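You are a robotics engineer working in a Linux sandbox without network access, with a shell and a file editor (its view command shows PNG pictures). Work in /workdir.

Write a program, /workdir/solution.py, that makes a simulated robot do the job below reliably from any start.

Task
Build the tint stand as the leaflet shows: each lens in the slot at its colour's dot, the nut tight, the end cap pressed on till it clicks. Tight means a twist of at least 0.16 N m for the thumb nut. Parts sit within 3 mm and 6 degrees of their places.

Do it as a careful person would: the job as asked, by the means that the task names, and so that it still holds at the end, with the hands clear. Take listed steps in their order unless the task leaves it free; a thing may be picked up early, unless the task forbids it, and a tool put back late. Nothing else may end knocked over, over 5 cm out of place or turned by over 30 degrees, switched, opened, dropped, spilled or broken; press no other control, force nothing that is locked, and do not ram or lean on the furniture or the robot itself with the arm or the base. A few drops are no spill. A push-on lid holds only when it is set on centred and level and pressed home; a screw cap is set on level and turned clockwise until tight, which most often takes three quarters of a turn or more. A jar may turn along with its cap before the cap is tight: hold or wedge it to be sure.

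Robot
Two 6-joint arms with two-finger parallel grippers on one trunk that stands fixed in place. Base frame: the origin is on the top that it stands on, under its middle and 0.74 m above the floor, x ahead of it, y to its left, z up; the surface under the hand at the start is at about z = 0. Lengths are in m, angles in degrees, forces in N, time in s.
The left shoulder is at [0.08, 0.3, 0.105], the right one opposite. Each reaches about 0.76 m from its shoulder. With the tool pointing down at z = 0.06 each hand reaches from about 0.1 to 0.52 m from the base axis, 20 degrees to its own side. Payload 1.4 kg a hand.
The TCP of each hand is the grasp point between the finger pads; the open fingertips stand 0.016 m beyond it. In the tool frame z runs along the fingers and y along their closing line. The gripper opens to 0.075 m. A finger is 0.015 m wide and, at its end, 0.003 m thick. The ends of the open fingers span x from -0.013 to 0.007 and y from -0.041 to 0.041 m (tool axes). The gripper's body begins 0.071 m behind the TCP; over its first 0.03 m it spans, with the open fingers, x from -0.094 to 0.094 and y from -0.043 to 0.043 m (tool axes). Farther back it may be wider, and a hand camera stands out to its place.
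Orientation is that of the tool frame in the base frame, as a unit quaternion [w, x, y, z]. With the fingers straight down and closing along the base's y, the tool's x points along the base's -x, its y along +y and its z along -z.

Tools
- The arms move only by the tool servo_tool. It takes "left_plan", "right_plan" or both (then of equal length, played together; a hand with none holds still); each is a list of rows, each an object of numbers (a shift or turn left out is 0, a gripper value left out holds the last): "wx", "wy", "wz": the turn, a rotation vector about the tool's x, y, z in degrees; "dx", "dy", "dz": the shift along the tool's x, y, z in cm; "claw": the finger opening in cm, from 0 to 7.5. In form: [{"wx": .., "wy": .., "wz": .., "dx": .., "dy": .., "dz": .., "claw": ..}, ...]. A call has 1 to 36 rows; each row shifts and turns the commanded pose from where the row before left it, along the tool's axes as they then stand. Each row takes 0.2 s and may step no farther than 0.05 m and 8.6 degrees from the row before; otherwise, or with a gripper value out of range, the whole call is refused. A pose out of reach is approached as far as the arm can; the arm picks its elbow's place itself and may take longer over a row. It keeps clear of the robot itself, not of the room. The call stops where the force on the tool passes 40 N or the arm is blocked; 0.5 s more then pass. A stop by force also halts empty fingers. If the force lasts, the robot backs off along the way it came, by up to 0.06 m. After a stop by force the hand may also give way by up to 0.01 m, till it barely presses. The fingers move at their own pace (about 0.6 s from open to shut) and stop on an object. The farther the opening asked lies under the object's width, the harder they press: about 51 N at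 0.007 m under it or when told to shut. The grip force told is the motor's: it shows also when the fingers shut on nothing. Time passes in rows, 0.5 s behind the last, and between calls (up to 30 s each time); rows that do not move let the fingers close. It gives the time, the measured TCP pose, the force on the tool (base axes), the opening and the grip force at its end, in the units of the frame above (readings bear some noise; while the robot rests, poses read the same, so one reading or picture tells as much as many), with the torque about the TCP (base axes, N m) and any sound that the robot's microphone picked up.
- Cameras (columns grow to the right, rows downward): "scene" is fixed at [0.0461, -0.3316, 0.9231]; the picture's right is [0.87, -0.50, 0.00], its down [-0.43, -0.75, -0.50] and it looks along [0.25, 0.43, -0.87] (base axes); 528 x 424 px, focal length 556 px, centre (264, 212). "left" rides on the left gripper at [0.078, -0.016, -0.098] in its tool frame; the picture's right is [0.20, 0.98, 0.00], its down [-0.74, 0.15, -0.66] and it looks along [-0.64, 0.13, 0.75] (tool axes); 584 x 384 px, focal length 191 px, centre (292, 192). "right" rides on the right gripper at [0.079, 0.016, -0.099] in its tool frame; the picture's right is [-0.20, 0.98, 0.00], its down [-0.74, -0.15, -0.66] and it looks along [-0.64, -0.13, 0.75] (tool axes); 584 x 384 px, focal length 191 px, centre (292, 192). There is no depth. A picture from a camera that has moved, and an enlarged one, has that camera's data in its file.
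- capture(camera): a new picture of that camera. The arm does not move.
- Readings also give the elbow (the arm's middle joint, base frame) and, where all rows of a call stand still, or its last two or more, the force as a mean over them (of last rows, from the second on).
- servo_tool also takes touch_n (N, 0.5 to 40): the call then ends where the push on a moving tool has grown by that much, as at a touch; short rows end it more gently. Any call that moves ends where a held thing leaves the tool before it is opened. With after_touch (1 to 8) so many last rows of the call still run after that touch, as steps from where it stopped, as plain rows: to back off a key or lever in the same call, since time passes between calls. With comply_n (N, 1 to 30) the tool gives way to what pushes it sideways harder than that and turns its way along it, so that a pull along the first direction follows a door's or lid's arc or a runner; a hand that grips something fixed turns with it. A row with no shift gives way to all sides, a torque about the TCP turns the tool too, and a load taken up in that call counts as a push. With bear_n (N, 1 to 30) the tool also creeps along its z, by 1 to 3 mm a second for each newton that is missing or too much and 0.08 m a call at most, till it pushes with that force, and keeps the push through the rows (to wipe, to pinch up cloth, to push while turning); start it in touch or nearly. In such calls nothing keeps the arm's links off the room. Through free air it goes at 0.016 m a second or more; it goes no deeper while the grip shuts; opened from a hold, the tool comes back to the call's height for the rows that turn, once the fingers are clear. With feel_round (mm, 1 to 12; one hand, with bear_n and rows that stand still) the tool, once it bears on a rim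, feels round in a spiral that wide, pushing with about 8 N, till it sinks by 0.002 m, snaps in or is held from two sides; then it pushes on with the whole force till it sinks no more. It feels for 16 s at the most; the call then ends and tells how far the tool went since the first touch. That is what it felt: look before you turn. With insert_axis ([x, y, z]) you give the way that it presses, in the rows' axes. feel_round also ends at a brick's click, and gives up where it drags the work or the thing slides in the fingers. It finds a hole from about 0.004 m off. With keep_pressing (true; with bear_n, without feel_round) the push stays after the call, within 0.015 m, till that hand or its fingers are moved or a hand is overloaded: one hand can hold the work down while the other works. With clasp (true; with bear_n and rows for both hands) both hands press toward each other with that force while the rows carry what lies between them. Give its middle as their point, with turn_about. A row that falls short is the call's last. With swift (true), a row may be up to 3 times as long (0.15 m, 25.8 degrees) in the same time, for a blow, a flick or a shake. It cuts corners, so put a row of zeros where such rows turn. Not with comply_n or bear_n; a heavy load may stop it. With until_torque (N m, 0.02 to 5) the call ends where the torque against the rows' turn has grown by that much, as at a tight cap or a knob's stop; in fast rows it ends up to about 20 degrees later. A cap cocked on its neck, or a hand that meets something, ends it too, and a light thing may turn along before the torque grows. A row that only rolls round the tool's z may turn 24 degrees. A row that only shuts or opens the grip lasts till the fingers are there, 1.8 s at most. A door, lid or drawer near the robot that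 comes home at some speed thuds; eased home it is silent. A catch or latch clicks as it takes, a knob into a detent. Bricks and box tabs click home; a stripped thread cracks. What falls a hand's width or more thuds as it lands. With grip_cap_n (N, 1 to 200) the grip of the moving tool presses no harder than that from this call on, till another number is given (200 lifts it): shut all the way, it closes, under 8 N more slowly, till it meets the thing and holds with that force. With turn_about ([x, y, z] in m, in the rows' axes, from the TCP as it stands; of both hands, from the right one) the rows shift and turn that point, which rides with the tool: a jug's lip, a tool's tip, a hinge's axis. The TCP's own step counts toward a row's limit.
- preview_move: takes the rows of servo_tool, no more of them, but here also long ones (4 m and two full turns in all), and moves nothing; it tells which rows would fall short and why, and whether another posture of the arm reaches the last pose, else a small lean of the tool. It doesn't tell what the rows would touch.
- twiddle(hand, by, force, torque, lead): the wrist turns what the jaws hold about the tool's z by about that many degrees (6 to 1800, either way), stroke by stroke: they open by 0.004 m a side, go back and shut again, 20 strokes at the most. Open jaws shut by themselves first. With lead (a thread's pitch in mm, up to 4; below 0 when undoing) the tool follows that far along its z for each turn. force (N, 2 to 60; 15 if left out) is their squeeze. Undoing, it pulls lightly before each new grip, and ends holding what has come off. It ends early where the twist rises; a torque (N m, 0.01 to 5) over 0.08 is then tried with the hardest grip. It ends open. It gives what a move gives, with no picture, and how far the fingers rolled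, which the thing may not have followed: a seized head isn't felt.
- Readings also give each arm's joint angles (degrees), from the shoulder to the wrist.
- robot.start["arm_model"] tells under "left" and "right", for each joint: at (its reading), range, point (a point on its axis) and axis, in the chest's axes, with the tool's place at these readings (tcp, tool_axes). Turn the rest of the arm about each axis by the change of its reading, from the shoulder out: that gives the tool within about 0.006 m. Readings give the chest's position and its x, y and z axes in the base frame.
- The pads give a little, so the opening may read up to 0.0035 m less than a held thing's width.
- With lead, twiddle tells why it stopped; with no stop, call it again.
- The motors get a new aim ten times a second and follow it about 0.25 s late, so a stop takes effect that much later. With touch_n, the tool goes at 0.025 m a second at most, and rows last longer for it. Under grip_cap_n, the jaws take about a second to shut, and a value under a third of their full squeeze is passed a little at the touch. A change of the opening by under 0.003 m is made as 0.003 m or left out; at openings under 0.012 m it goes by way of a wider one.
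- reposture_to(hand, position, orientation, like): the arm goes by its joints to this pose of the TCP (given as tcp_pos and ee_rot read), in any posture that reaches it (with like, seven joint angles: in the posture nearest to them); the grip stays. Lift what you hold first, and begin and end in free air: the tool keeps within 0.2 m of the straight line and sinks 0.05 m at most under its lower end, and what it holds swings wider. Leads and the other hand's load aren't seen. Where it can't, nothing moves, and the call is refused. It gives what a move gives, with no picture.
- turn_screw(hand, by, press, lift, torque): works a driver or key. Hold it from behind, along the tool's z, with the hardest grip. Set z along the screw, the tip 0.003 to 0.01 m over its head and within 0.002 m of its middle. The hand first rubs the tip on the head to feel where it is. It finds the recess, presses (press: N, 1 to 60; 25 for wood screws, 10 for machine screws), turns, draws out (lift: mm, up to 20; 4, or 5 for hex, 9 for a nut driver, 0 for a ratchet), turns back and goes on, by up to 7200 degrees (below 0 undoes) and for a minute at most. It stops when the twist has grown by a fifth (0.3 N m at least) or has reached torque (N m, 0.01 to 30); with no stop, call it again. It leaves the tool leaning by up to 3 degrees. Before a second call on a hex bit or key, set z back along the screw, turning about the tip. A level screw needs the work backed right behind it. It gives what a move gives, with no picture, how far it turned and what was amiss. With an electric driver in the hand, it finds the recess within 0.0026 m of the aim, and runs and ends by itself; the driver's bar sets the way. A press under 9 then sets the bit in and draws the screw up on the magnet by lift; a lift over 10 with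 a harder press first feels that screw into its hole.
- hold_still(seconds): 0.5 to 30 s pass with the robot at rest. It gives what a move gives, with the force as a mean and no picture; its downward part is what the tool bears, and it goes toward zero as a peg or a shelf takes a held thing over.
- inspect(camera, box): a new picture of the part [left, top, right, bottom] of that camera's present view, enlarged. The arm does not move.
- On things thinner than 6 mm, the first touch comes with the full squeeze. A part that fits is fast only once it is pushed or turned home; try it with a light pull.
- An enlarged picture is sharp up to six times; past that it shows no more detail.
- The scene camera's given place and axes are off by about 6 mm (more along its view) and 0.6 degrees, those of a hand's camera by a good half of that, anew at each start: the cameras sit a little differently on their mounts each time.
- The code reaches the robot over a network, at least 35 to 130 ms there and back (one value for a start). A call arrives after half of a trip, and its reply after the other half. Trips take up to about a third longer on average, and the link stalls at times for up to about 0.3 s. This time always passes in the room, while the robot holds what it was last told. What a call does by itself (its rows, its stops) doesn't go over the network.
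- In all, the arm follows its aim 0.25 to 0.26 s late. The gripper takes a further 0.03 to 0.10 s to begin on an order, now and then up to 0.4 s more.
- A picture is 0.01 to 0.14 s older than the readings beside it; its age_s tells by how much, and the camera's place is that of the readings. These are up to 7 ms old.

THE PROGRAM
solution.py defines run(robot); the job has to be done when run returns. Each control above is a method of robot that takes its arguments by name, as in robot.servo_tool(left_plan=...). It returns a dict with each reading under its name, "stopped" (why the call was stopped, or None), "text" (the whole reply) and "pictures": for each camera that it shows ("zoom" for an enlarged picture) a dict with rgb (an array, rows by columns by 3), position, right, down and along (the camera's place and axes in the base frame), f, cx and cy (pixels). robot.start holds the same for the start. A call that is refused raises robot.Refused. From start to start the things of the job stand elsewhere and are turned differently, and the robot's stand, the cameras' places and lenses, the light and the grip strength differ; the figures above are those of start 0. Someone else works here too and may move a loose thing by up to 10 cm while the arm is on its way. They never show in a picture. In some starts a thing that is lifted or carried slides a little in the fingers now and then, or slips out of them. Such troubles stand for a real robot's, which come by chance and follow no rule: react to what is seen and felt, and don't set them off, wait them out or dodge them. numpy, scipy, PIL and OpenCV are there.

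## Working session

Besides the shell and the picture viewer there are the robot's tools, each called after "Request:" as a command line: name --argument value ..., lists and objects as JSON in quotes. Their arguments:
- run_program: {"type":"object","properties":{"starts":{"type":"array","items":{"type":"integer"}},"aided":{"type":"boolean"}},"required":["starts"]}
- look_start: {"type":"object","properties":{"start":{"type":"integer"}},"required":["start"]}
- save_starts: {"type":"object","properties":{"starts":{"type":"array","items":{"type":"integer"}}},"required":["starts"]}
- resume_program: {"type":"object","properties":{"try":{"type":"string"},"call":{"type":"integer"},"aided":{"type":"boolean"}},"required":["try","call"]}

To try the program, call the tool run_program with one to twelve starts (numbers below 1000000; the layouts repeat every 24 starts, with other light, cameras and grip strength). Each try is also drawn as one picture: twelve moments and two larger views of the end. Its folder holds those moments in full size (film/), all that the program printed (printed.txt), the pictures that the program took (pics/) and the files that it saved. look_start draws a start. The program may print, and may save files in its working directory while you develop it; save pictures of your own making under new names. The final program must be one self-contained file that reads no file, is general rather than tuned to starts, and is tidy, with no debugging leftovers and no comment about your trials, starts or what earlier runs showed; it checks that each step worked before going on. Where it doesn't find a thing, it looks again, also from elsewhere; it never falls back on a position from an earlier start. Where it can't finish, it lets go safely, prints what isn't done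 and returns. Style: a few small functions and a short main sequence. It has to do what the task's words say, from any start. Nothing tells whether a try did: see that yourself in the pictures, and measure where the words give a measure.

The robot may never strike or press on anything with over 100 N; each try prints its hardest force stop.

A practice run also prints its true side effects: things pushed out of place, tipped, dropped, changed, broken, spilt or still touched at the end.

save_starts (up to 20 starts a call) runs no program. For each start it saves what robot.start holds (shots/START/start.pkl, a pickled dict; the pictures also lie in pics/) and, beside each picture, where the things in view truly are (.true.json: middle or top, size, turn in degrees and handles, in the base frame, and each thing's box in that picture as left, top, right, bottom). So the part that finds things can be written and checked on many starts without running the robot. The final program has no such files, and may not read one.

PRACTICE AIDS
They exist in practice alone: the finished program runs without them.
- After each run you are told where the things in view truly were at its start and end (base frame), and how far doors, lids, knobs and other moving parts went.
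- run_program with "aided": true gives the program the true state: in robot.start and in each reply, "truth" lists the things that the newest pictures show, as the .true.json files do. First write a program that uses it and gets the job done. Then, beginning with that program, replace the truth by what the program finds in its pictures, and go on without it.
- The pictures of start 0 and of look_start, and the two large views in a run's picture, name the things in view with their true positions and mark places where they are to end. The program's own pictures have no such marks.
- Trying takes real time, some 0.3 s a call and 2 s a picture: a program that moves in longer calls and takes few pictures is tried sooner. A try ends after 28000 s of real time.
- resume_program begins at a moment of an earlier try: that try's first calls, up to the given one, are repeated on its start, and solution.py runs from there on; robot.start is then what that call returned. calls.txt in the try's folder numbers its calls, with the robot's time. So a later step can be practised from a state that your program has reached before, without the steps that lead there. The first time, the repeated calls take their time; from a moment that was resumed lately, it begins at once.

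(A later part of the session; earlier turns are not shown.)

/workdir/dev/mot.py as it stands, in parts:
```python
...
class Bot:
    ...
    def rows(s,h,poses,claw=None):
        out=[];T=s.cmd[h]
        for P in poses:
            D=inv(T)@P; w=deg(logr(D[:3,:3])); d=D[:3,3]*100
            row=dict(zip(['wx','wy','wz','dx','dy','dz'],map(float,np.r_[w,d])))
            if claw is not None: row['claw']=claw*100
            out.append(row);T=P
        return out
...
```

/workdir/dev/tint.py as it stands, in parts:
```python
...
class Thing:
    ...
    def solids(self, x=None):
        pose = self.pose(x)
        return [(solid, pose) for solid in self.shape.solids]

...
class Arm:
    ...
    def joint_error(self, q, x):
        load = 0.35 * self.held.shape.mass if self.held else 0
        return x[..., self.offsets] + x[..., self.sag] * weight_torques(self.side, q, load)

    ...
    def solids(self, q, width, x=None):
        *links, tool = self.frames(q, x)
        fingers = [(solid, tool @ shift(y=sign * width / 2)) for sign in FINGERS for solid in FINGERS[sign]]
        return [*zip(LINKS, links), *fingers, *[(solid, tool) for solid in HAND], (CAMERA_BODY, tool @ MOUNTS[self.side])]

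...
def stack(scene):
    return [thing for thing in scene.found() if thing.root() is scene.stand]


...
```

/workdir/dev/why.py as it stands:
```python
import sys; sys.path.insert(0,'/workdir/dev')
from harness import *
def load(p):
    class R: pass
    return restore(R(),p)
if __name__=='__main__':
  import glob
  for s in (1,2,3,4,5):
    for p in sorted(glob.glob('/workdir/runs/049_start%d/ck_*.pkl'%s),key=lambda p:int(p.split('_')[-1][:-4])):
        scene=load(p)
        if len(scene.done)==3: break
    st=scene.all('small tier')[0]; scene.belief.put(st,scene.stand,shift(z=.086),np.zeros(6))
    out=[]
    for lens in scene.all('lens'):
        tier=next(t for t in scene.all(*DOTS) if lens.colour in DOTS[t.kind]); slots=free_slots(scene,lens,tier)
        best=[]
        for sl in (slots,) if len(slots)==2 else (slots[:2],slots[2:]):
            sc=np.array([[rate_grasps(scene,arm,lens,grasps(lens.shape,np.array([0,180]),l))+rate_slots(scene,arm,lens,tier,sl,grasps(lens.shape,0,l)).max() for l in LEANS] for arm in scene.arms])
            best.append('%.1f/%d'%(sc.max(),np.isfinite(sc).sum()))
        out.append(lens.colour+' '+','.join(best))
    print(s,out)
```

```bash
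cd /workdir && for d in runs/050_start[023478] ; do echo "== $d"; grep -E '\] pick .* lens|PECK' $d/log.txt | python3 -c "
import sys,re
for l in sys.stdin:
    if 'pick' in l: print(l.strip()); continue
    v=[float(x) for x in re.findall(r'-?\d+\.\d*',l.split('PECK')[1])]
    print('    %s short %5.1f %5.1f %5.1f | off %5.1f %5.1f %5.1f  rot %5.1f %5.1f %5.1f | F %5.1f %5.1f %5.1f'%(l.split()[0][1:],*v))
" | awk '/pick/{n=0} {n++; if(n<=9)print}'; done
```

```text
== runs/050_start0
[334 559s] pick left blue lens
    358 short   3.8   1.0  -7.0 | off  -3.3   2.3  10.1  rot  -1.7   1.8   1.2 | F   2.9  -1.2  12.0
    368 short  -0.4  -0.2   0.0 | off  -0.1   0.1   0.1  rot  -0.7   0.6  -1.0 | F  -0.6   2.0  -1.1
[374 627s] pick right teal lens
    402 short   0.3  -0.3  -2.7 | off  -0.7  -0.1   2.2  rot   0.5   0.5  -0.3 | F   0.8  -1.0   1.9
[407 677s] pick left green lens
    432 short   0.8  -2.5  -7.0 | off  -3.1  -0.4  10.1  rot  -1.7  -0.3  -0.7 | F   0.0  -1.2  18.1
    448 short   0.9  -2.6  -7.6 | off  -2.1   0.2  10.2  rot  -1.1   0.4   0.9 | F  -0.3  -1.4  17.4
    458 short   2.6  -3.7  -7.6 | off  -4.2   0.3  10.1  rot  -1.0   0.8   0.4 | F  -0.4   0.6  19.5
    465 short   2.5  -2.8  -7.8 | off  -2.2  -0.1  10.0  rot  -0.7   0.8   1.6 | F   0.7   0.1  18.9
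    474 short   0.9  -3.6  -8.6 | off  -2.7   0.2  10.1  rot  -0.8   0.2   0.4 | F   0.7  -1.4  15.3
    490 short   2.0  -2.9  -8.3 | off  -2.3   0.4  10.2  rot  -1.0   0.5   1.0 | F   0.0  -0.2  17.6
    500 short   2.6  -4.0  -8.7 | off  -3.8  -0.1  10.2  rot  -1.0   0.4   0.7 | F  -0.1  -1.2  16.8
    510 short   2.5  -1.3  -8.7 | off  -1.3  -1.7  10.3  rot  -1.1   0.1   0.5 | F   1.0   0.4  15.8
== runs/050_start2
[277 490s] pick left blue lens
    301 short  -0.1   0.5  -0.9 | off  -0.2  -0.0   0.7  rot   0.2  -0.1  -1.4 | F  -2.8   1.7   0.2
[306 544s] pick right teal lens
    336 short  -0.7   0.5  -8.2 | off  -1.6   0.6  10.4  rot   2.0  -0.4   2.7 | F  -1.8   0.5  14.6
    344 short  -0.2   1.0  -8.3 | off  -1.6   0.2  10.4  rot   1.6  -0.2   2.6 | F  -2.3  -0.9  15.1
    354 short  -1.5  -0.0  -1.0 | off   0.3   0.1   0.5  rot   0.8   0.2   2.3 | F   1.4   4.7   4.9
[363 651s] pick left green lens
    387 short  -1.1   1.7  -7.1 | off  -1.4   0.3  10.5  rot   1.1  -1.6   5.0 | F  -2.7   2.4  18.0
    396 short   0.5   0.5  -0.5 | off   0.6   0.1   0.9  rot  -0.0   0.2   0.7 | F   3.0  -1.6   1.4
[404 715s] pick left yellow lens
    428 short   1.7   1.0  -7.5 | off  -2.0  -1.6  10.4  rot   1.2  -1.3   4.9 | F  -0.8   0.9  16.4
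    438 short   0.1   0.4  -0.2 | off   0.7  -0.5   0.2  rot   0.3   0.1   0.5 | F   3.8  -1.9   4.3
[449 786s] pick left pink lens
    475 short   1.0  -0.9  -7.1 | off  -1.9  -0.4   9.9  rot  -1.3   0.3  -1.2 | F   0.8  -2.2  13.1
    483 short   1.8  -2.3  -8.5 | off  -3.3  -0.1  10.1  rot  -1.1   0.3  -0.8 | F   0.5  -1.8  13.4
    493 short   2.4  -3.3  -7.8 | off  -3.1  -0.2  10.0  rot  -1.4   0.4   0.5 | F  -0.2   0.2  19.9
    500 short   2.6  -3.6  -8.1 | off  -3.7   0.1  10.1  rot  -1.1   0.3   0.1 | F  -0.5  -1.7  18.8
    510 short   3.6  -2.7  -8.1 | off  -3.4  -0.3  10.0  rot  -1.0   0.7   0.3 | F   1.0   0.2  19.2
    518 short   3.1  -3.2  -8.5 | off  -3.6   0.1  10.1  rot  -0.8   0.2   0.1 | F   0.8  -0.6  18.3
    528 short   3.9  -3.5  -8.8 | off  -4.0  -0.2  10.1  rot  -1.0   0.5   0.5 | F   0.5  -1.0  16.9
    538 short   2.7  -3.0  -8.3 | off  -3.2   0.2  10.0  rot  -0.9   0.6   0.4 | F   0.4   0.7  18.1
[671 1169s] pick left purple lens
    695 short  -0.4   0.6  -0.4 | off   0.4   0.2  -0.1  rot  -0.5   0.1  -0.7 | F   1.3  -3.5   2.9
[700 1221s] pick right orange lens
    724 short   0.7   0.1  -1.0 | off  -0.3   0.3   0.9  rot   0.2  -0.1   0.4 | F   4.4   2.6   1.1
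[729 1262s] pick right red lens
    751 short   0.2  -0.6  -0.4 | off  -0.3   0.5   0.2  rot  -0.1   0.2  -0.2 | F   2.5   2.1   2.4
[838 1452s] pick left brown lens
    864 short   0.9   0.1  -7.3 | off  -0.9  -0.1   9.8  rot  -1.1  -1.4  -3.3 | F  -1.5   3.7  21.0
    874 short  -1.0  -1.1  -1.0 | off  -0.2   0.0   0.7  rot   0.2  -0.1   0.4 | F   2.0  -3.5   2.3
[885 1526s] pick right brown lens
    914 short   0.7  -0.2  -0.0 | off   1.0   0.3  -0.0  rot  -0.7   0.1  -0.3 | F   2.8   2.7   2.8
[919 1576s] pick right grey lens
    942 short   0.2  -0.5  -0.1 | off  -0.2   0.2   0.0  rot  -0.7   0.2   0.0 | F   3.2   3.2   2.2
[947 1619s] pick right grey lens
    975 short  -0.1   1.8  -8.1 | off  -1.7   0.0  10.1  rot   2.5  -0.1   2.1 | F  -1.9   1.1  15.6
    985 short  -0.4  -0.2  -1.9 | off   0.7  -0.1   0.4  rot  -0.3  -0.1   1.3 | F   1.9   5.6   1.8
== runs/050_start3
[213 347s] pick left blue lens
    239 short   0.8   0.4   0.2 | off  -0.1  -0.0   0.5  rot  -0.3   0.5  -1.3 | F  -2.9   2.5   0.2
[244 404s] pick right teal lens
    269 short   0.4  -0.3  -0.3 | off  -0.1  -0.1   0.4  rot   0.5   0.4   1.4 | F   1.8   5.4   2.2
[275 463s] pick left green lens
    301 short   0.8   0.3  -0.5 | off   0.9  -0.4   0.9  rot   0.2   0.2   0.2 | F   4.0  -3.3   0.9
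[306 508s] pick right yellow lens
    331 short  -0.1  -0.3   0.4 | off   0.3   0.3   0.1  rot  -0.4   0.2  -0.7 | F   3.3   2.5   1.3
[336 559s] pick left pink lens
    365 short  -0.6   0.2  -1.0 | off  -0.1  -0.0   0.3  rot   0.6   0.0  -1.1 | F   1.0  -5.5   1.6
[370 621s] pick right purple lens
    399 short   0.3  -3.4  -5.3 | off   0.2  -0.1   8.5  rot   1.4  -2.6   4.5 | F  -1.5  -2.9  14.4
    409 short   0.5   0.5  -1.5 | off  -0.4   0.3   1.1  rot  -0.8   0.4  -0.4 | F   1.5   4.3   1.2
[417 700s] pick left orange lens
    446 short   3.5   0.2  -7.2 | off  -0.5  -2.2  10.3  rot   0.9  -1.2   4.1 | F  -0.8   0.6   7.5
    460 short   5.7   0.5  -7.9 | off   2.3  -4.2  10.2  rot  -0.3  -1.6   4.1 | F   4.2   0.1  11.2
    488 short   4.4  -0.5  -5.0 | off   0.4  -1.0   4.9  rot   1.1  -1.2  -0.2 | F   8.6  -8.9   3.1
    516 short   6.8  -1.7  -8.8 | off   5.6  -5.6  10.3  rot  -1.1  -1.5  -0.2 | F   0.6  -2.8   4.8
    544 short  13.8  -6.5  -9.7 | off   7.2 -14.8  10.5  rot  -2.7  -2.6   0.6 | F   2.8  -3.1   4.4
    572 short  11.7  -5.9  -9.0 | off   7.4 -13.1  10.3  rot  -2.4  -1.4  -0.3 | F  -2.5  -0.3   2.3
    600 short  17.0  -8.8  -9.0 | off   9.7 -18.1  10.5  rot  -2.4  -2.9  -0.2 | F   3.7  -4.2   6.5
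    628 short   4.8  -0.9  -6.4 | off   0.4  -1.0   6.6  rot   1.0  -1.5  -0.2 | F   0.2  -2.5  -1.4
== runs/050_start4
[220 365s] pick left blue lens
    247 short   0.4   0.6  -0.7 | off  -0.4  -0.3   0.5  rot   0.1   0.3  -1.9 | F  -4.5   2.4  -0.8
[252 424s] pick right teal lens
    281 short  -0.6   0.8  -8.2 | off  -0.6  -2.1  10.5  rot   1.5  -1.0   2.7 | F  -1.3   2.0  13.7
    289 short  -0.4   0.7  -9.1 | off   0.3  -1.7  10.6  rot   1.5  -1.1   1.8 | F  -0.9   1.9  12.9
    296 short  -0.2  -1.6  -1.6 | off  -0.2   0.2   0.8  rot   0.8   0.1   1.6 | F   3.0   5.2   2.3
[305 513s] pick left green lens
    332 short   0.6  -0.2  -0.5 | off   0.5  -0.4   0.1  rot   0.1  -0.1   0.2 | F   2.6  -2.8   1.8
[337 560s] pick right yellow lens
    362 short  -0.5  -0.2  -1.2 | off  -0.4   0.4   1.2  rot  -0.1   0.0  -0.7 | F   3.7   3.2   1.1
[367 602s] pick left pink lens
    393 short   1.2  -1.8  -7.5 | off  -2.5   0.0  10.1  rot  -1.7  -0.2  -1.8 | F   0.7  -0.6  17.0
    403 short   0.7  -2.9  -8.1 | off  -2.6   0.2  10.2  rot  -1.2   0.2  -0.7 | F  -0.8  -0.7  17.5
    413 short   1.5  -2.7  -7.9 | off  -1.7  -0.2  10.2  rot  -0.8  -0.0   0.0 | F  -1.4  -0.2  19.4
    423 short   2.0  -3.2  -7.9 | off  -2.7   0.2  10.1  rot  -0.8   0.5   0.6 | F  -1.5   0.3  21.3
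    435 short   2.7  -2.6  -8.3 | off  -2.3  -0.2  10.1  rot  -1.2   0.4   0.1 | F   0.3  -0.8  16.6
    442 short   2.8  -3.4  -8.2 | off  -3.3  -0.2  10.1  rot  -0.6   0.1   0.0 | F  -1.0  -0.5  17.6
    452 short   1.1   0.2  -1.2 | off  -0.4  -0.0   0.3  rot   0.4   0.1   0.1 | F   1.7  -4.2   1.2
[463 755s] pick right purple lens
    489 short  -0.4  -0.5  -0.5 | off  -1.0  -0.4   0.8  rot  -0.1   0.4   0.6 | F   1.8   4.1   0.6
[494 810s] pick right orange lens
    519 short   0.0  -1.2  -0.7 | off   0.6  -0.5   0.4  rot   0.2   0.1  -0.5 | F   3.5   1.1   2.0
[524 857s] pick right red lens
    550 short  -0.3  -1.0  -0.7 | off  -0.8   0.5   0.7  rot   0.4   0.3  -1.8 | F   2.4   1.8   2.1
[617 1011s] pick left brown lens
    639 short   1.2  -0.4  -7.7 | off  -1.6   0.2  10.0  rot  -1.0  -0.7  -3.8 | F  -0.9   2.9  15.4
    646 short  -0.2  -0.4  -0.5 | off  -0.1  -0.3   0.6  rot   0.2   0.3  -0.5 | F   1.9  -4.0   3.1
[654 1063s] pick right brown lens
    678 short  -0.2   0.0  -0.4 | off  -0.5   0.3   0.6  rot  -0.3  -0.2  -0.7 | F   3.3   2.8   2.7
[686 1106s] pick left grey lens
    709 short  -0.4  -0.5  -0.3 | off  -0.3  -0.2   0.4  rot   0.0  -0.0   0.5 | F   2.3  -4.2   2.5
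[714 1149s] pick right grey lens
    738 short  -1.0  -0.6  -0.6 | off  -0.2   0.1   0.7  rot  -0.1   0.2  -2.2 | F   2.8   3.4   2.3
== runs/050_start7
[299 463s] pick left blue lens
    323 short  -0.1  -0.3  -0.5 | off  -0.4  -0.2   0.6  rot  -0.4   1.0  -0.1 | F  -2.5   2.6  -0.1
[328 516s] pick right teal lens
    359 short  -0.2  -0.7  -0.6 | off   0.4  -0.0   0.5  rot   1.2   0.0   0.5 | F   1.9   5.9   4.7
[365 584s] pick left green lens
    389 short   0.5   0.1  -2.2 | off  -0.0  -0.2   2.5  rot   0.1  -0.9   0.7 | F   1.1   0.3   1.9
[394 630s] pick right yellow lens
    416 short   1.0  -0.5  -0.9 | off   0.1   0.3   0.4  rot  -0.6  -0.1  -0.3 | F   3.3   3.6   1.7
[421 668s] pick left pink lens
    449 short  -1.0   0.3  -7.0 | off  -1.5  -0.6  10.4  rot  -1.8  -0.9  -4.3 | F  -2.0   1.9  14.4
    461 short   0.3  -0.9  -7.5 | off  -2.4  -0.5  10.1  rot  -1.1  -0.1  -1.9 | F  -2.1   3.6  18.8
    469 short   0.5  -1.0  -7.7 | off  -1.6  -0.7  10.2  rot  -0.5  -0.2  -1.3 | F  -2.5   3.2  18.5
    477 short   0.8  -1.6  -8.1 | off  -1.6  -0.7  10.2  rot  -0.7  -0.2  -0.9 | F  -2.3   2.1  16.9
    487 short   0.7  -1.6  -7.7 | off  -1.6  -0.2  10.2  rot  -0.6  -0.3  -1.0 | F  -2.9   4.0  18.3
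    497 short   0.8  -1.5  -7.8 | off  -1.7  -0.7  10.2  rot  -0.7  -0.1  -0.8 | F  -2.3   4.1  21.1
    507 short   0.7  -1.0  -7.9 | off  -1.5  -0.7  10.2  rot  -0.5  -0.3  -1.0 | F  -2.0   4.7  19.9
    515 short   0.6  -1.3  -1.9 | off   0.2   0.3   1.6  rot   0.4   0.0   0.7 | F   0.2  -1.7   1.0
[523 826s] pick right purple lens
    547 short   0.8  -2.8  -7.0 | off  -1.5   0.3  10.2  rot   1.2  -1.9   5.8 | F  -0.7  -3.7  14.6
    554 short   0.1   0.7  -0.6 | off   0.1   0.5   0.1  rot  -0.4   0.3  -0.5 | F   1.1   2.9   2.3
[562 881s] pick right orange lens
    583 short   1.1   0.3  -0.2 | off  -0.6   0.4  -0.3  rot   0.3   0.3   0.2 | F   2.9   2.9   1.8
[588 918s] pick right red lens
    612 short   0.2   0.3  -7.1 | off  -1.2   0.3   9.1  rot  -0.1   0.2  -0.6 | F  -1.3  -4.1  20.5
    619 short   0.8  -0.8   0.1 | off  -0.0   0.2   0.0  rot  -0.1  -0.1   0.2 | F   2.2   3.2   3.6
[689 1084s] pick left brown lens
    713 short   1.1  -0.6  -7.2 | off   1.4   0.2   7.8  rot  -0.5  -0.9  -0.6 | F  -1.8  -0.1   4.5
    723 short   0.4  -0.7  -0.6 | off  -0.0  -0.3   0.3  rot   0.5   0.2   0.2 | F   1.1  -3.2   1.1
[728 1140s] pick left brown lens
    755 short   0.2  -0.5  -0.6 | off   0.5   0.3  -0.2  rot   0.2   0.4   0.8 | F   3.0  -4.6   1.7
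[760 1194s] pick left grey lens
    782 short   0.3  -0.2  -0.5 | off  -0.2   0.1   0.2  rot   0.5   0.2  -1.8 | F   0.4   0.6   1.1
[787 1234s] pick right grey lens
    812 short   0.1  -0.7  -1.0 | off  -0.5  -0.1   0.6  rot  -0.3   0.4  -0.5 | F   0.5  -1.7   0.4
== runs/050_start8
[273 470s] pick left blue lens
    297 short   0.2  -0.4  -0.7 | off  -0.3  -0.2   0.5  rot   0.4   0.1   1.7 | F   4.2  -4.4   1.7
[302 523s] pick left teal lens
    330 short  -0.1   0.3  -0.1 | off  -0.1  -0.1   0.5  rot  -1.5  -0.0  -1.4 | F   1.5  -4.6   3.9
[336 584s] pick left green lens
    365 short   1.0  -1.4  -7.5 | off  -1.6  -0.6  10.1  rot  -1.4  -0.1  -0.3 | F   0.4  -0.3  16.8
    373 short   2.5  -1.9  -7.9 | off  -2.3  -0.5  10.1  rot  -1.1   0.1   0.1 | F   0.2  -0.7  18.1
    383 short   2.0  -2.7  -8.1 | off  -2.3  -0.2  10.2  rot  -1.1  -0.1   0.6 | F  -0.4  -1.3  17.8
    393 short   0.8  -0.1  -1.3 | off   0.4   0.4   0.3  rot   0.3   0.2   0.8 | F   2.3  -4.5   2.5
[404 695s] pick left yellow lens
    431 short   0.1   0.4  -1.1 | off   0.2   0.4  -0.2  rot   0.3   0.1  -1.2 | F   1.1  -3.8   2.0
[436 746s] pick left pink lens
    460 short   1.3  -0.1  -0.9 | off  -0.2  -0.4   0.4  rot   0.3  -0.1  -0.1 | F   1.9  -1.5   3.5
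[465 793s] pick right purple lens
    489 short   0.7   0.7  -0.7 | off  -0.5   0.2   0.6  rot   0.2   0.1  -0.1 | F   3.5   4.2   0.7
[494 835s] pick left orange lens
    516 short  -0.5  -0.1  -1.3 | off  -0.5   0.0   1.1  rot  -0.1   0.6  -0.5 | F  -1.4  -1.0   1.0
```

```bash
cd /workdir && awk -F'[][ ]' '$2>=417 && $2<=490' runs/050_start3/log.txt | grep -v ' fit ' | cut -c1-230 | head -40; python3 - <<'EOF'
import json,numpy as np
np.set_printoptions(precision=1,suppress=True,linewidth=200)
for l in open('/workdir/runs/050_start3/plays.jsonl'):
    d=json.loads(l)
    if 428<=d['n']<=475: print(d['n'],d['side'],'aim',np.array(d['aim']),'q-aim',np.array(d['q'])-d['aim'],'cmd-aim',np.array(d['cmd'])-d['aim'],d['F'])
EOF
```

```text
[417 700s] SEATED True [-0.0017 -0.1424  0.0044 -0.106  -0.015   1.4546] [('spind', -4.0), ('large', -5.0)] [3, 0, 0, 4, 0, 0]
[417 700s] CHECKPOINT 417 DONE purple lens real 597 cpu 47
[417 700s] lens scores [[[-7.4, -6.8], [-7.4, -7.3], [-inf, -6.2], [-6.6, -6.3]], [[-inf, -inf], [-inf, -inf], [-inf, -inf], [-inf, -inf]]]
[417 700s] pick left orange lens
[433 723s] line up [-3.  -2.4 11.2  0.8 -0.8 -0. ]
[439 730s] line up [ 1.1 -1.  -0.4 -0.1  0.2  0.1]
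[446 743s] PECK [ 3.5066  0.2319 -7.1752] [-0.484  -2.2106 10.2893  0.923  -1.246   4.1113] [True, True] [-0.8, 0.6, 7.5]
[449 746s] line up [-0.5  7.2  0.3  1.1 -0.6  0. ]
[453 750s] line up [ 0.8 -0.7 -0.5 -0.1 -0.3  0.1]
[460 762s] PECK [ 5.7468  0.4578 -7.8854] [ 2.2635 -4.162  10.2356 -0.282  -1.5742  4.1214] [True, True] [4.2, 0.1, 11.2]
[463 765s] line up [-0.5 18.4  0.7  3.4 -0.4  0.5]
[469 773s] line up [-0.9 12.3 -3.4  2.4  0.4  0.2]
[475 782s] line up [-0.9 14.7 -2.5  2.8  0.3  0.1]
[481 790s] line up [-0.9 13.5 -2.   2.5  0.2  0.4]
[488 806s] PECK [ 4.3899 -0.4989 -5.0017] [ 0.3794 -0.9667  4.8827  1.0817 -1.1838 -0.2413] [True, True] [8.6, -8.9, 3.1]
429 1 aim [  4.4  16.4  97.6  65.8 -43.1 -96.5] q-aim [-0.1 -0.  -0.   0.2  0.1  0.1] cmd-aim [-0.3 -0.  -0.2  0.2 -0.3  0.7] [0.0, 1.2, -2.5]
431 1 aim [-49.4  35.4  62.1  80.9 -37.6 -88.9] q-aim [-0.2 -0.8  0.9 -0.6 -0.   0.1] cmd-aim [-0.1  0.3 -0.2 -0.   0.4  0.7] [-4.5, 5.8, -1.4]
434 1 aim [-50.2  35.8  63.6  78.8 -36.9 -87.9] q-aim [-0.2 -0.2  0.4 -0.8 -0.2  0.4] cmd-aim [ 0.   1.  -0.8 -0.3  0.4  0.6] [-0.1, 1.2, 1.4]
435 1 aim [-50.2  35.8  63.7  78.8 -36.9 -87.9] q-aim [ 0.1  0.6 -1.   1.   0.2 -0.4] cmd-aim [ 0.3  1.2 -1.6  1.4  0.6 -0.7] [-6.1, 4.6, -2.6]
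436 1 aim [-50.2  35.8  63.7  78.8 -36.9 -87.9] q-aim [ 0.1  0.1  0.4 -0.3 -0.1 -0. ] cmd-aim [ 0.1  0.3 -0.3 -0.5 -0.5  0.6] [3.2, -3.1, 0.8]
437 1 aim [-50.2  35.8  63.7  78.8 -36.9 -87.9] q-aim [ 0.1 -0.2  0.2 -0.1 -0.   0.2] cmd-aim [-0.   0.2 -1.   0.7  0.2  0.6] [4.6, -4.1, 0.6]
440 1 aim [-49.9  35.8  63.4  79.1 -37.1 -88.1] q-aim [-0.1 -0.2 -0.3  0.1  0.1 -0.1] cmd-aim [ 0.   0.7 -1.2  0.8 -0.3 -0.5] [-0.2, 1.2, 1.4]
441 1 aim [-49.9  35.8  63.4  79.1 -37.1 -88.1] q-aim [ 0.   0.   0.3 -0.1  0.1 -0. ] cmd-aim [ 0.2  0.9 -0.6  0.2 -0.4 -0.1] [-4.0, 5.7, -2.4]
442 1 aim [-49.9  35.8  63.4  79.1 -37.1 -88.1] q-aim [ 0.   0.2 -0.5  0.5  0.1 -0.1] cmd-aim [ 0.1  0.8 -1.3  0.8 -0.5  0.2] [-4.1, 3.7, -2.5]
443 1 aim [-49.9  35.8  63.4  79.1 -37.  -88.1] q-aim [-0.1  0.2 -0.3 -0.   0.1  0.2] cmd-aim [ 0.1  0.4 -0.5 -0.6 -0.6  0.6] [2.2, -2.1, 1.3]
444 1 aim [-46.7  31.8  75.5  70.1 -43.9 -93. ] q-aim [ 0.2 -0.9  0.3  0.4 -1.6  0.4] cmd-aim [ 0.2  0.2 -0.1 -0.6 -0.7 -0.5] [-0.8, 0.6, 7.5]
447 1 aim [-50.5  38.9  58.7  83.7 -37.2 -91.8] q-aim [ 0.1 -0.5  0.9 -2.  -0.5  0.1] cmd-aim [ 0.1  0.5 -0.4  0.3  0.1  0.4] [-5.7, 5.0, -3.3]
450 1 aim [-50.7  37.7  60.8  82.  -37.1 -91.1] q-aim [ 0.  -0.3  1.1 -0.8 -0.2 -0.2] cmd-aim [ 0.1  0.2 -0.1 -0.6  0.1  0.4] [6.0, -5.4, 1.8]
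451 1 aim [-50.7  37.7  60.8  82.  -37.1 -91.2] q-aim [ 0.1 -0.3  0.6 -0.4 -0.2  0.1] cmd-aim [ 0.   0.8 -1.5  1.2  0.4  0.6] [-2.2, 2.9, -2.8]
454 1 aim [-50.6  37.6  60.9  81.9 -37.  -91.1] q-aim [ 0.  -0.  -0.4 -0.   0.1  0.1] cmd-aim [-0.   1.1 -2.1  1.6  0.6 -0.1] [1.3, -1.0, 1.7]
455 1 aim [-50.6  37.6  60.9  81.9 -37.  -91.2] q-aim [-0.2  0.5 -0.6  0.1  0.1  0. ] cmd-aim [-0.1  1.2 -1.4  1.7  0.2 -0.5] [-5.5, 5.6, -2.3]
456 1 aim [-50.6  37.6  60.9  81.9 -37.  -91.2] q-aim [-0.   0.   0.   0.1  0.2 -0.2] cmd-aim [ 0.2  0.4 -0.8  1.1 -0.4 -0.6] [5.0, -5.4, 1.5]
457 1 aim [-50.6  37.6  60.9  81.9 -37.  -91.2] q-aim [ 0.1 -0.  -0.2 -0.   0.1 -0.1] cmd-aim [ 0.2  0.4 -0.9  0.5 -0.6  0.6] [-3.4, 2.7, -1.8]
458 1 aim [-47.4  33.7  72.6  73.5 -43.9 -96.4] q-aim [ 0.  -0.7 -0.1  1.  -1.7  0.8] cmd-aim [ 0.1  0.4 -0.6  0.5 -0.7 -0.3] [4.2, 0.1, 11.2]
461 1 aim [-51.2  39.8  57.2  85.5 -36.9 -94.6] q-aim [ 0.1 -0.2  0.4 -3.7 -0.6 -0.1] cmd-aim [ 0.   0.7 -0.9  1.4  0.1  0.6] [-6.6, 6.5, -3.2]
464 1 aim [-51.3  39.1  58.4  84.9 -36.9 -94.7] q-aim [ 0.1  0.3  0.1 -3.  -0.3  0.3] cmd-aim [ 0.   0.4 -0.6  0.5  0.1  0.5] [5.0, -5.2, 0.2]
465 1 aim [-51.3  39.1  58.4  84.9 -36.9 -94.7] q-aim [-0.  -0.4  0.6 -2.8 -0.2  0. ] cmd-aim [-0.1  0.1 -0.9  3.1  0.5 -0.6] [4.8, -4.2, -0.9]
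466 1 aim [-51.3  39.1  58.4  84.9 -36.9 -94.7] q-aim [-0.2  0.2 -1.  -3.   0.2 -0. ] cmd-aim [-0.   0.9 -1.6  3.1  0.7 -0.6] [-8.0, 6.2, -4.6]
467 1 aim [-51.3  39.1  58.4  84.9 -36.9 -94.7] q-aim [ 0.   0.   0.4 -2.8  0.2 -0.1] cmd-aim [ 0.2  0.4 -0.3  3.1 -0.4 -0.5] [3.9, -4.7, -0.5]
470 1 aim [-51.2  39.1  58.1  85.2 -36.8 -94.7] q-aim [-0.  -0.1 -0.1 -3.3  0.1  0. ] cmd-aim [ 0.2  0.3 -1.   2.8 -0.6 -0.2] [-2.5, 1.6, -4.9]
471 1 aim [-51.2  39.2  58.1  85.2 -36.8 -94.7] q-aim [ 0.  -0.1  0.4 -3.2 -0.3  0. ] cmd-aim [ 0.2  0.5 -0.7  2.8 -0.8 -0.3] [-3.5, 1.4, -4.8]
472 1 aim [-51.2  39.2  58.1  85.2 -36.8 -94.7] q-aim [ 0.   0.  -0.7 -3.4 -0.3 -0.2] cmd-aim [ 0.1  0.7 -1.3  2.8  0.3 -0.6] [-2.6, 2.0, -1.9]
473 1 aim [-51.2  39.2  58.1  85.2 -36.8 -94.7] q-aim [ 0.   0.2  0.1 -3.1  0.1 -0.3] cmd-aim [ 0.1  0.6 -0.4  2.8  0.6  0.3] [1.6, -2.7, -0.8]
```

```bash
cd /workdir && python3 - <<'EOF'
import json,numpy as np
np.set_printoptions(precision=1,suppress=True,linewidth=200)
for l in open('/workdir/runs/050_start0/plays.jsonl'):
    d=json.loads(l)
    if 418<=d['n']<=460: print(d['n'],d['side'],'aim',np.array(d['aim']),'q-aim',np.array(d['q'])-d['aim'],'cmd-aim',np.array(d['cmd'])-d['aim'],d['F'])
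EOF
awk -F'[][ ]' '$2>=511 && $2<=525' runs/050_start0/log.txt | cut -c1-230 | head -40; ls runs/050_start0/pics | sed -n 1,5p;  ls runs/050_start0/pics | wc -l
```

```text
420 1 aim [-68.   29.4  69.3  73.3   6.9  22.8] q-aim [ 0.6 -0.5  0.  -0.2 -0.5 -0.7] cmd-aim [ 0.1 -0.5  0.2 -0.5  0.4  0.4] [-1.3, 4.8, -1.0]
423 1 aim [-67.9  30.1  70.5  71.8   6.8  23.1] q-aim [-0.1  0.1 -0.1  0.3  0.1  0.1] cmd-aim [-0.5 -0.   0.5 -0.3  0.9  1.1] [0.8, 0.2, 1.3]
426 1 aim [-67.9  30.   70.7  71.7   6.7  23. ] q-aim [-0.1  0.   0.3 -0.1  0.1  0.2] cmd-aim [-0.4 -0.5  0.7 -0.5  0.2  0. ] [1.5, -7.4, 1.4]
427 1 aim [-67.9  30.   70.7  71.7   6.7  23. ] q-aim [-0.1  0.1 -0.4 -0.   0.1  0.3] cmd-aim [-0.3 -0.5  0.1  0.2 -0.2 -0.2] [-0.2, 1.0, -1.2]
428 1 aim [-67.9  30.   70.7  71.7   6.7  23. ] q-aim [ 0.2 -0.1  0.4 -0.  -0.3 -0.3] cmd-aim [-0.2 -0.6  0.8  0.2 -0.3 -0.4] [-0.3, 0.2, -0.7]
429 1 aim [-67.9  30.   70.7  71.7   6.7  23. ] q-aim [-0.1 -0.  -0.3  0.1  0.  -0.2] cmd-aim [-0.4 -0.2  0.2  0.2  0.9  0.7] [-2.1, 6.0, -2.2]
430 1 aim [-67.3  20.6  87.9  55.7   5.9  22.9] q-aim [ 0.1 -0.9 -0.3  1.  -0.   0.2] cmd-aim [-0.3 -0.4  0.8 -0.5 -0.   0.5] [0.0, -1.2, 18.1]
433 1 aim [-68.3  31.1  69.2  73.1   8.1  24.3] q-aim [ 0.  -0.6  1.1 -0.6 -0.   0. ] cmd-aim [-0.4 -0.1  0.5  0.4  0.8  1. ] [-1.7, 6.0, -2.7]
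436 1 aim [-67.7  31.2  69.1  72.7   7.6  26.7] q-aim [ 0.1 -0.1  0.2 -0.2  0.  -0.1] cmd-aim [-0.3 -0.1  0.5 -0.5 -0.   1. ] [-1.2, 1.6, -0.2]
437 1 aim [-67.7  31.2  69.   72.7   7.6  26.7] q-aim [-0.1 -0.   0.1 -0.1  0.1  0.1] cmd-aim [-0.4 -0.1  0.3  0.5 -0.1  1.1] [-0.9, 1.2, 0.5]
438 1 aim [-67.7  31.2  69.   72.7   7.6  26.7] q-aim [ 0.1 -0.2  0.2  0.1 -0.1 -0. ] cmd-aim [-0.2 -0.   0.2  0.6 -0.1  0.4] [-1.6, 2.3, -0.8]
439 1 aim [-67.7  31.2  69.   72.7   7.6  26.7] q-aim [ 0.  -0.   0.1  0.2 -0.   0. ] cmd-aim [-0.3  0.1 -0.1  0.1  0.6  0.5] [0.4, 0.2, 1.1]
442 1 aim [-67.4  31.7  68.1  73.4   7.4  26.8] q-aim [-0.2  0.2 -0.4  0.   0.1  0.3] cmd-aim [-0.3  0.2 -0.2  0.4  0.1  1. ] [-2.2, 4.3, -0.9]
443 1 aim [-67.4  31.8  68.1  73.4   7.4  26.8] q-aim [ 0.2 -0.   0.2 -0.1 -0.2  0. ] cmd-aim [-0.1 -0.2  0.6  0.3 -0.1 -0.3] [1.3, -3.8, 0.9]
444 1 aim [-67.4  31.8  68.1  73.5   7.4  26.8] q-aim [-0.1 -0.2  0.5 -0.1  0.1 -0.1] cmd-aim [-0.4 -0.2  0.1  0.5  0.9 -0.3] [2.8, -6.5, 0.7]
445 1 aim [-67.4  31.8  68.1  73.5   7.4  26.8] q-aim [ 0.2  0.1 -0.5  0.2 -0.1 -0.2] cmd-aim [-0.2  0.2 -0.4  0.6  0.5  0.4] [-2.9, 7.1, -2.4]
446 1 aim [-67.1  22.   86.   57.1   7.1  26.7] q-aim [ 0.  -0.8 -0.6  1.3 -0.1  0.2] cmd-aim [-0.4 -0.2  0.3 -0.5  0.1  0.9] [-0.3, -1.4, 17.4]
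449 1 aim [-68.   31.6  68.4  73.4   8.4  26.4] q-aim [-0.   0.1 -0.1 -0.2  0.1  0.3] cmd-aim [-0.5  0.1  0.   0.4  1.   0.1] [-1.8, 5.6, -1.5]
452 1 aim [-67.4  31.8  68.1  73.2   7.6  28.2] q-aim [-0.1  0.4 -0.4  0.   0.2 -0. ] cmd-aim [-0.4  0.1  0.  -0.5  0.1  1. ] [1.7, -4.0, 1.4]
453 1 aim [-67.4  31.8  68.1  73.3   7.6  28.2] q-aim [-0.1 -0.1  0.6 -0.3  0.2 -0. ] cmd-aim [-0.3 -0.6  0.8 -0.5 -0.   1. ] [2.3, -6.3, 1.7]
454 1 aim [-67.4  31.8  68.1  73.3   7.6  28.2] q-aim [ 0.  -0.1 -0.4  0.2 -0.   0.3] cmd-aim [-0.2 -0.2 -0.1  0.7 -0.2  1. ] [0.1, 1.2, -0.2]
455 1 aim [-67.4  31.8  68.1  73.3   7.6  28.2] q-aim [ 0.  -0.1  0.2  0.1 -0.  -0.1] cmd-aim [-0.2 -0.   0.6 -0.4  0.  -0.2] [-0.7, 2.8, 1.0]
456 1 aim [-67.2  22.   86.   56.8   7.6  28.2] q-aim [ 0.  -0.7 -0.7  1.8 -0.4 -0.1] cmd-aim [-0.3 -0.2  0.4 -0.5 -0.1  0.8] [-0.4, 0.6, 19.5]
459 1 aim [-67.8  31.7  68.2  73.4   8.5  28. ] q-aim [ 0.   0.1 -0.3  0.2 -0.  -0.1] cmd-aim [-0.3  0.1  0.1  0.4  0.7 -0.1] [-1.7, 6.9, -2.3]
[511 834s] !! trouble the green lens does not go into its slot
[511 834s] recover
[512 836s] park left
[514 846s] park right
[516 848s]   fit left stand 0.67 moved [ 0.8 -0.9 -0.   0.   0.   0. ] err [-13.8  -4.1  -0.4] dyaw -1 tilt 0 z [0.0, 0.199]
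[516 848s]   fit left stand 0.69 moved [ 0.9 -1.   0.   0.   0.  -0.1] err [-13.7  -3.9  -0.4] dyaw -1 tilt 0 z [0.0, 0.199]
[516 848s]   fit left stand 0.69 moved [ 6.2 -1.5  0.   0.  -0.  -0.2] err [-13.3   1.3  -0.4] dyaw -1 tilt 0 z [0.0, 0.199]
[516 848s]   fit left large tier 0.93 moved [ 0.9 -0.2 -0.1  0.2 -0.   0.2] err [-14.1  -3.9  -0.8] dyaw -1 tilt 0 z [0.028, 0.058]
[516 848s]   fit left collar None moved [ 0.  0. -0.  0. -0. -0.] err [-14.1  -3.8  -0.2] dyaw 169 tilt 0 z [0.014, 0.028]
[517 848s]   fit right stand 0.8 moved [-0.6  1.8 -0.   0.  -0.  -0.1] err [-15.8  -4.1  -0.4] dyaw -1 tilt 0 z [0.0, 0.199]
[517 848s]   fit right large tier 0.93 moved [ 1.1  0.1  0.4  0.1 -0.   0.1] err [-16.   -3.4  -0.3] dyaw -1 tilt 0 z [0.028, 0.058]
[517 848s]   fit right collar None moved [-0.  0.  0. -0. -0.  0.] err [-16.   -3.9  -0.2] dyaw 169 tilt 0 z [0.014, 0.028]
[517 848s] survey
[517 848s] park left
[518 850s] park right
[519 851s] park left
[520 853s] park right
[521 854s] park left
[522 856s] park right
[523 858s] !! trouble no free way for the left arm
[523 858s] recover
[524 862s] park left
[525 864s] park right
000_left.json
000_left.png
000_right.json
000_right.png
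000_scene.json
560
```

```bash
cd /workdir && python3 - <<'EOF'
import json,glob,numpy as np
np.set_printoptions(precision=1,suppress=True,linewidth=200)
seen=set(); rows=[]
for f in sorted(glob.glob('/workdir/runs/0[345]*/plays.jsonl')):
  for l in open(f):
    d=json.loads(l); q=np.array(d['q']); cmd=np.array(d['cmd'])
    if cmd[3]>78: rows.append((f[14:25],d['n'],d['side'],q,cmd-q,d['ja']))
print(len(rows))
last=None
for r in rows:
    if r[4][3]>2.2:
        k=(r[0],tuple((r[3]/4).round()))
        if k not in seen: print(*r); seen.add(k)
print('highest')
seen=set()
for r in sorted(rows,key=lambda r:-r[3][3]):
    k=tuple((r[3][[3,4,5]]/[3,10,25]).round())
    if k not in seen and r[3][3]>83: print(*r); seen.add(k)
EOF
python3 - <<'EOF'
import pickle
d=pickle.load(open('/workdir/shots/3/start.pkl','rb'))
for j in d['arm_model']['left']['joints'] if 'joints' in d['arm_model']['left'] else [d['arm_model']['left']]: print(j)
EOF
sed -n 461,466p runs/050_start3/calls.txt
```

```text
{'at': [0.24, 24.49, 0.0, 78.32, 76.68, 89.53, 0.63], 'range': [[-148.0, 173.0], [-88.0, 118.0], [0.0, 0.0], [2.0, 175.0], [-88.0, 88.0], [2.0, 178.0], [-118.0, 118.0]], 'point': [[0.06, 0.3, -0.0409], [0.08, 0.2999, 0.0], [0.08, 0.2999, 0.0], [0.1894, 0.2994, 0.2403], [0.4416, 0.2984, 0.2445], [0.4818, 0.2983, 0.1709], [0.4426, 0.2981, 0.1352]], 'axis': [[0.0, 0.0, -1.0], [0.0041, 1.0, 0.0], [0.0, 0.0, 0.0], [0.0041, 1.0, 0.0], [0.0041, 1.0, 0.0], [1.0, -0.0041, 0.0089], [-0.0089, 0.0083, 0.9999]], 'slides': [False, False, False, False, False, False, False], 'tcp': [0.3998, 0.2967, 0.0038], 'tool_axes': [[-0.9999, -0.0069, -0.0088], [-0.0068, 0.9999, -0.0083], [0.0089, -0.0083, -0.9999]]}
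461 765.3 s servo_tool
462 765.4 s inspect
463 765.8 s inspect
464 767.5 s servo_tool
465 769.5 s servo_tool
466 771.3 s servo_toolTraceback (most recent call last):
  File "<stdin>", line 7, in <module>
KeyError: 'ja'
```

```bash
cd /workdir && cat > dev/j4.py <<'EOF'
import json,glob,numpy as np
np.set_printoptions(precision=1,suppress=True,linewidth=200)
seen=set(); rows=[]
for f in sorted(glob.glob('/workdir/runs/0[345]*/plays.jsonl')):
  for l in open(f):
    d=json.loads(l); q=np.array(d['q']); cmd=np.array(d['cmd'])
    if cmd[3]>70: rows.append((f[14:25],d['n'],d['side'],q,cmd-q,d.get('ja')))
print(len(rows))
last=None
for r in rows:
    if r[4][3]>2.4:
        k=(r[0],tuple((r[3]/4).round()))
        if k not in seen: print(*r); seen.add(k)
print('highest')
seen=set()
for r in sorted(rows,key=lambda r:-r[3][3]):
    k=tuple((r[3][[3,4,5]]/[3,10,25]).round())
    if k not in seen and r[3][3]>84: print(*r); seen.add(k)
EOF
python3 dev/j4.py
```

```text
2753
049_start2/ 128 -1 [76.2 40.4 38.2 68.3  8.9 13.7] [ 0.  -0.2  1.3  2.7 -1.5  0.5] [76.2, 40.2, 0.0, 38.7, 68.0, 81.0, -13.7]
050_start3/ 461 1 [-51.1  39.6  57.6  81.8 -37.5 -94.8] [-0.1  0.9 -1.3  5.1  0.7  0.7] [51.2, 39.6, 0.0, 57.5, 81.9, 52.6, -94.7]
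050_start3/ 464 1 [-51.2  39.4  58.5  81.9 -37.2 -94.3] [-0.1  0.1 -0.7  3.5  0.4  0.2] [51.2, 39.4, 0.0, 58.5, 82.0, 52.8, -94.5]
050_start3/ 465 1 [-51.3  38.6  59.   82.1 -37.1 -94.6] [-0.   0.6 -1.5  5.9  0.7 -0.6] [51.3, 38.7, 0.0, 59.0, 82.2, 52.9, -94.7]
050_start3/ 476 1 [-51.3  39.3  57.5  82.2 -36.6 -94.5] [ 0.2  0.  -0.1  5.8  0.1  0.5] [51.3, 39.3, 0.0, 57.6, 82.1, 53.4, -94.4]
050_start3/ 486 1 [ -47.7   35.2   69.6   78.8  -44.8 -102.7] [ 0.1  0.9 -0.8  9.2  0.7  2. ] [47.8, 35.2, 0.0, 69.6, 78.7, 45.2, -102.6]
050_start3/ 514 1 [ -47.9   36.8   66.3   82.3  -44.9 -101.6] [ 0.2  0.5  0.1  5.7  1.2 -0.5] [47.9, 36.8, 0.0, 66.4, 82.2, 45.1, -101.6]
050_start3/ 598 1 [ -47.9   35.2   69.6   82.4  -45.9 -102.1] [ 0.2  0.9 -0.5  5.6  1.8  0.7] [47.9, 35.2, 0.0, 69.6, 82.4, 44.1, -102.0]
050_start3/ 630 1 [-51.5  36.8  57.6  82.5 -36.6 -95.3] [ 0.2 -0.2  0.2  5.5  0.1 -0. ] [51.5, 36.7, 0.0, 57.8, 82.3, 53.4, -95.1]
050_start3/ 641 1 [-51.4  37.3  58.5  82.2 -35.8 -94.9] [ 0.2  0.9 -1.1  5.8  0.3  0.1] [51.4, 37.3, 0.0, 58.4, 82.3, 54.2, -94.9]
050_start3/ 707 1 [-51.5  38.7  59.3  82.1 -36.3 -93.8] [ 0.1  0.5 -1.3  5.9  0.5  0.3] [51.5, 38.7, 0.0, 59.2, 82.2, 53.7, -93.9]
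050_start3/ 1071 1 [ -47.9   35.5   69.1   82.4  -46.1 -102.2] [ 0.5  0.2  0.7  5.6  1.5 -0.1] [47.9, 35.5, 0.0, 69.1, 82.4, 43.9, -102.2]
highest
049_start2/ 816 1 [-63.3  27.9  58.9  88.   19.4  66.1] [0. 0. 0. 0. 0. 0.] [63.3, 27.9, 0.0, 58.9, 87.9, 109.3, 66.1]
049_start2/ 578 1 [-53.9  37.9  58.1  87.3 -24.6 -87.3] [ 0.2  0.2 -0.2  0.3  0.3  0.3] [53.8, 37.9, 0.0, 58.1, 87.3, 65.3, -87.2]
047_start11 520 -1 [51.7  8.6 69.5 87.2 25.1 61.3] [ 0.  0.  0.  0.  0. -0.] [51.8, 8.6, 0.0, 69.5, 87.3, 65.0, -61.3]
050_start3/ 631 1 [ -5.  -12.5  86.3  87.1 -19.8 -55. ] [ 0.4  0.5 -0.4  0.9 -0.7  0.3] [5.0, -12.5, 0.0, 86.4, 87.0, 70.1, -55.0]
037_start8/ 1 1 [ 55.1   0.   84.1  87.1 -12.7 -52.8] [-0. -0.  0. -0.  0.  0.] None
050_start4/ 527 -1 [ -5.   39.   58.3  86.5 -12.9 -88.5] [ 0.2  0.2  0.  -0.3 -0.8 -0.8] [-5.0, 39.0, 0.0, 58.3, 86.6, 102.9, 88.6]
050_start4/ 656 -1 [-6.5 39.3 60.1 86.4 28.5 93.2] [ 0.1 -0.1  0.8 -0.5  0.5  0.3] [-6.5, 39.3, 0.0, 60.2, 86.4, 61.5, -93.2]
050_start3/ 247 -1 [ 13.7  46.1  48.   86.1 -27.3 -89.2] [ 0.   0.2  0.1 -0.1 -0.6 -0.3] [13.6, 46.0, 0.0, 48.0, 86.1, 117.3, 89.2]
049_start1/ 680 1 [-65.   26.1  60.8  85.9  20.1  60.3] [-0.4  0.5 -0.6  1.  -0.4 -0. ] [65.0, 26.2, 0.0, 60.7, 86.0, 110.1, 60.4]
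050_start4/ 743 -1 [ 54.    9.8  81.4  85.5 -11.  -60.6] [ 0.3 -0.3  0.5  0.1  0.  -0.2] [54.0, 9.8, 0.0, 81.4, 85.5, 101.1, 60.6]
050_start7/ 66 -1 [  4.8 -11.3  85.   85.5 -34.9 106.1] [ 0.1 -0.1  0.1  0.2 -0.8  0.7] [4.8, -11.4, 0.0, 85.1, 85.4, 124.8, -106.2]
049_start2/ 583 1 [-54.   37.   60.5  85.4 -23.9 -86.3] [ 0.3  0.1  0.1  0.2 -0.2 -0.2] [53.9, 36.9, 0.0, 60.6, 85.4, 66.0, -86.4]
050_start4/ 58 -1 [   4.9  -11.7   85.6   85.4   35.9 -104.1] [ 0.1 -0.  -0.1 -0.6 -0.5 -0.5] [4.9, -11.8, 0.0, 85.6, 85.4, 54.1, 104.2]
049_start1/ 693 1 [-65.3  26.8  62.3  85.4  20.8  61.1] [-0.3  0.5 -0.8  1.  -0.2  0. ] [65.3, 26.8, 0.0, 62.3, 85.4, 110.7, 61.1]
050_start0/ 524 1 [ -4.9 -12.2  82.9  85.3 -20.5 -54.9] [-0.3 -0.9  0.1  0.6  0.3  0.5] [4.9, -12.1, 0.0, 82.8, 85.3, 69.6, -54.8]
050_start0/ 38 1 [  -5.4  -12.3   86.4   85.2   34.6 -105.6] [-0.   0.   0.  -0.4  0.8 -0.5] [5.4, -12.2, 0.0, 86.4, 85.3, 124.6, -105.5]
049_start1/ 63 -1 [  5.2 -11.9  85.2  85.2 -35.3 105.3] [-0.1 -0.1  0.2 -0.4 -0.8  0.6] [5.2, -12.0, 0.0, 85.2, 85.1, 125.3, -105.4]
050_start0/ 359 1 [-46.8  39.4  58.9  85.1  -7.   90.5] [ 0.  -0.1  0.4  0.2 -0.4 -0.5] [46.8, 39.3, 0.0, 59.0, 85.0, 83.0, 90.5]
050_start4/ 536 -1 [ -6.2  39.9  59.   84.6 -13.2 -87.9] [ 0.  -0.  -0.1  0.5  0.1  0.3] [-6.2, 39.9, 0.0, 59.0, 84.6, 103.2, 87.9]
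050_start2/ 83 -1 [-20.8 -12.   85.6  84.4  12.1 -81. ] [ 0.  -0.1 -0.3  0.4 -0.6 -0.8] [-20.8, -12.0, 0.0, 85.6, 84.4, 77.9, 81.0]
049_start1/ 72 1 [ 22.8 -12.2  86.4  84.3 -18.5  81.7] [-0.  -0.  -0.3  0.5  0.3  0.5] [-22.8, -12.2, 0.0, 86.3, 84.3, 71.6, 81.8]
050_start2/ 75 1 [ 17.5 -12.   85.8  84.1  26.  -84.6] [-0.3  0.2 -0.6  0.7  0.5 -0.2] [-17.5, -11.9, 0.0, 85.7, 84.2, 116.0, -84.6]
049_start2/ 67 1 [-24.3 -11.9  85.9  84.  -35.6  80.1] [ 0.3  0.2 -0.2  0.6 -1.  -0.8] [24.2, -11.8, 0.0, 85.8, 84.2, 54.3, 80.1]
```

```bash
cd /workdir && ls runs/050_start3/film runs/050_start3/ov | grep -E '^04(6[0-9]|7[0-5])|png' | head -40; cat > tmp.py <<'EOF'
import sys; sys.path.insert(0,'/workdir/dev')
from why import *
scene=load('/workdir/runs/050_start3/ck_417.pkl'); arm=scene.arms[0]
for q in ([-51.3,38.6,59.,82.1,-37.1,-94.6],[-47.9,36.8,66.3,82.3,-44.9,-101.6],[-49.9,35.8,63.4,79.1,-37.1,-88.1]):
    q=np.array(q,float); print(arm.joint_error(q,scene.belief.mean))
    S=arm.solids(q,.004)
    for t in stack(scene):
        for s,p in t.solids():
            g=[s.gap(m,inv(p)@pm) for m,pm in S]
            if min(g)<.02: print(t,np.argmin(g),min(g))
    print('self',[[round(float(S[i][0].gap(S[j][0],inv(S[i][1])@S[j][1])),3) for j in range(9,len(S))] for i in (1,2)])
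EOF
python3 tmp.py
```

```text
00_0s.png
01_65s.png
02_119s.png
03_197s.png
04_311s.png
05_485s.png
06_806s.png
07_995s.png
08_1229s.png
09_1516s.png
10_1867s.png
11_2204s.png
0460_261_large_tier.jpg
0460_262_lens.jpg
0462_263_large_tier.jpg
0462_264_lens.jpg
0463_265_large_tier.jpg
0463_266_lens.jpg
0468_267_large_tier.jpg
0468_268_lens.jpg
0469_269_large_tier.jpg
0469_270_lens.jpg
0474_271_large_tier.jpg
0474_272_lens.jpg
0475_273_large_tier.jpg
0475_274_lens.jpg
[ 1.154   0.2062  0.7553  4.2407  1.6216 -0.8064]
self [[0.077, 0.062, 0.048, -0.066, 0.034, 0.1], [0.058, 0.043, 0.029, -0.075, 0.006, 0.075]]
[ 1.154   0.1955  0.7272  4.1603  1.6216 -0.8064]
stand 6 0.01166721146675962
stand 11 0.01063632531560326
self [[0.073, 0.058, 0.044, -0.07, 0.032, 0.11], [0.056, 0.041, 0.027, -0.078, 0.004, 0.083]]
[ 1.154   0.1959  0.7683  4.2596  1.6216 -0.8064]
stand 6 0.017170468739399772
self [[0.076, 0.061, 0.047, -0.063, 0.034, 0.1], [0.058, 0.043, 0.029, -0.072, 0.007, 0.073]]
```

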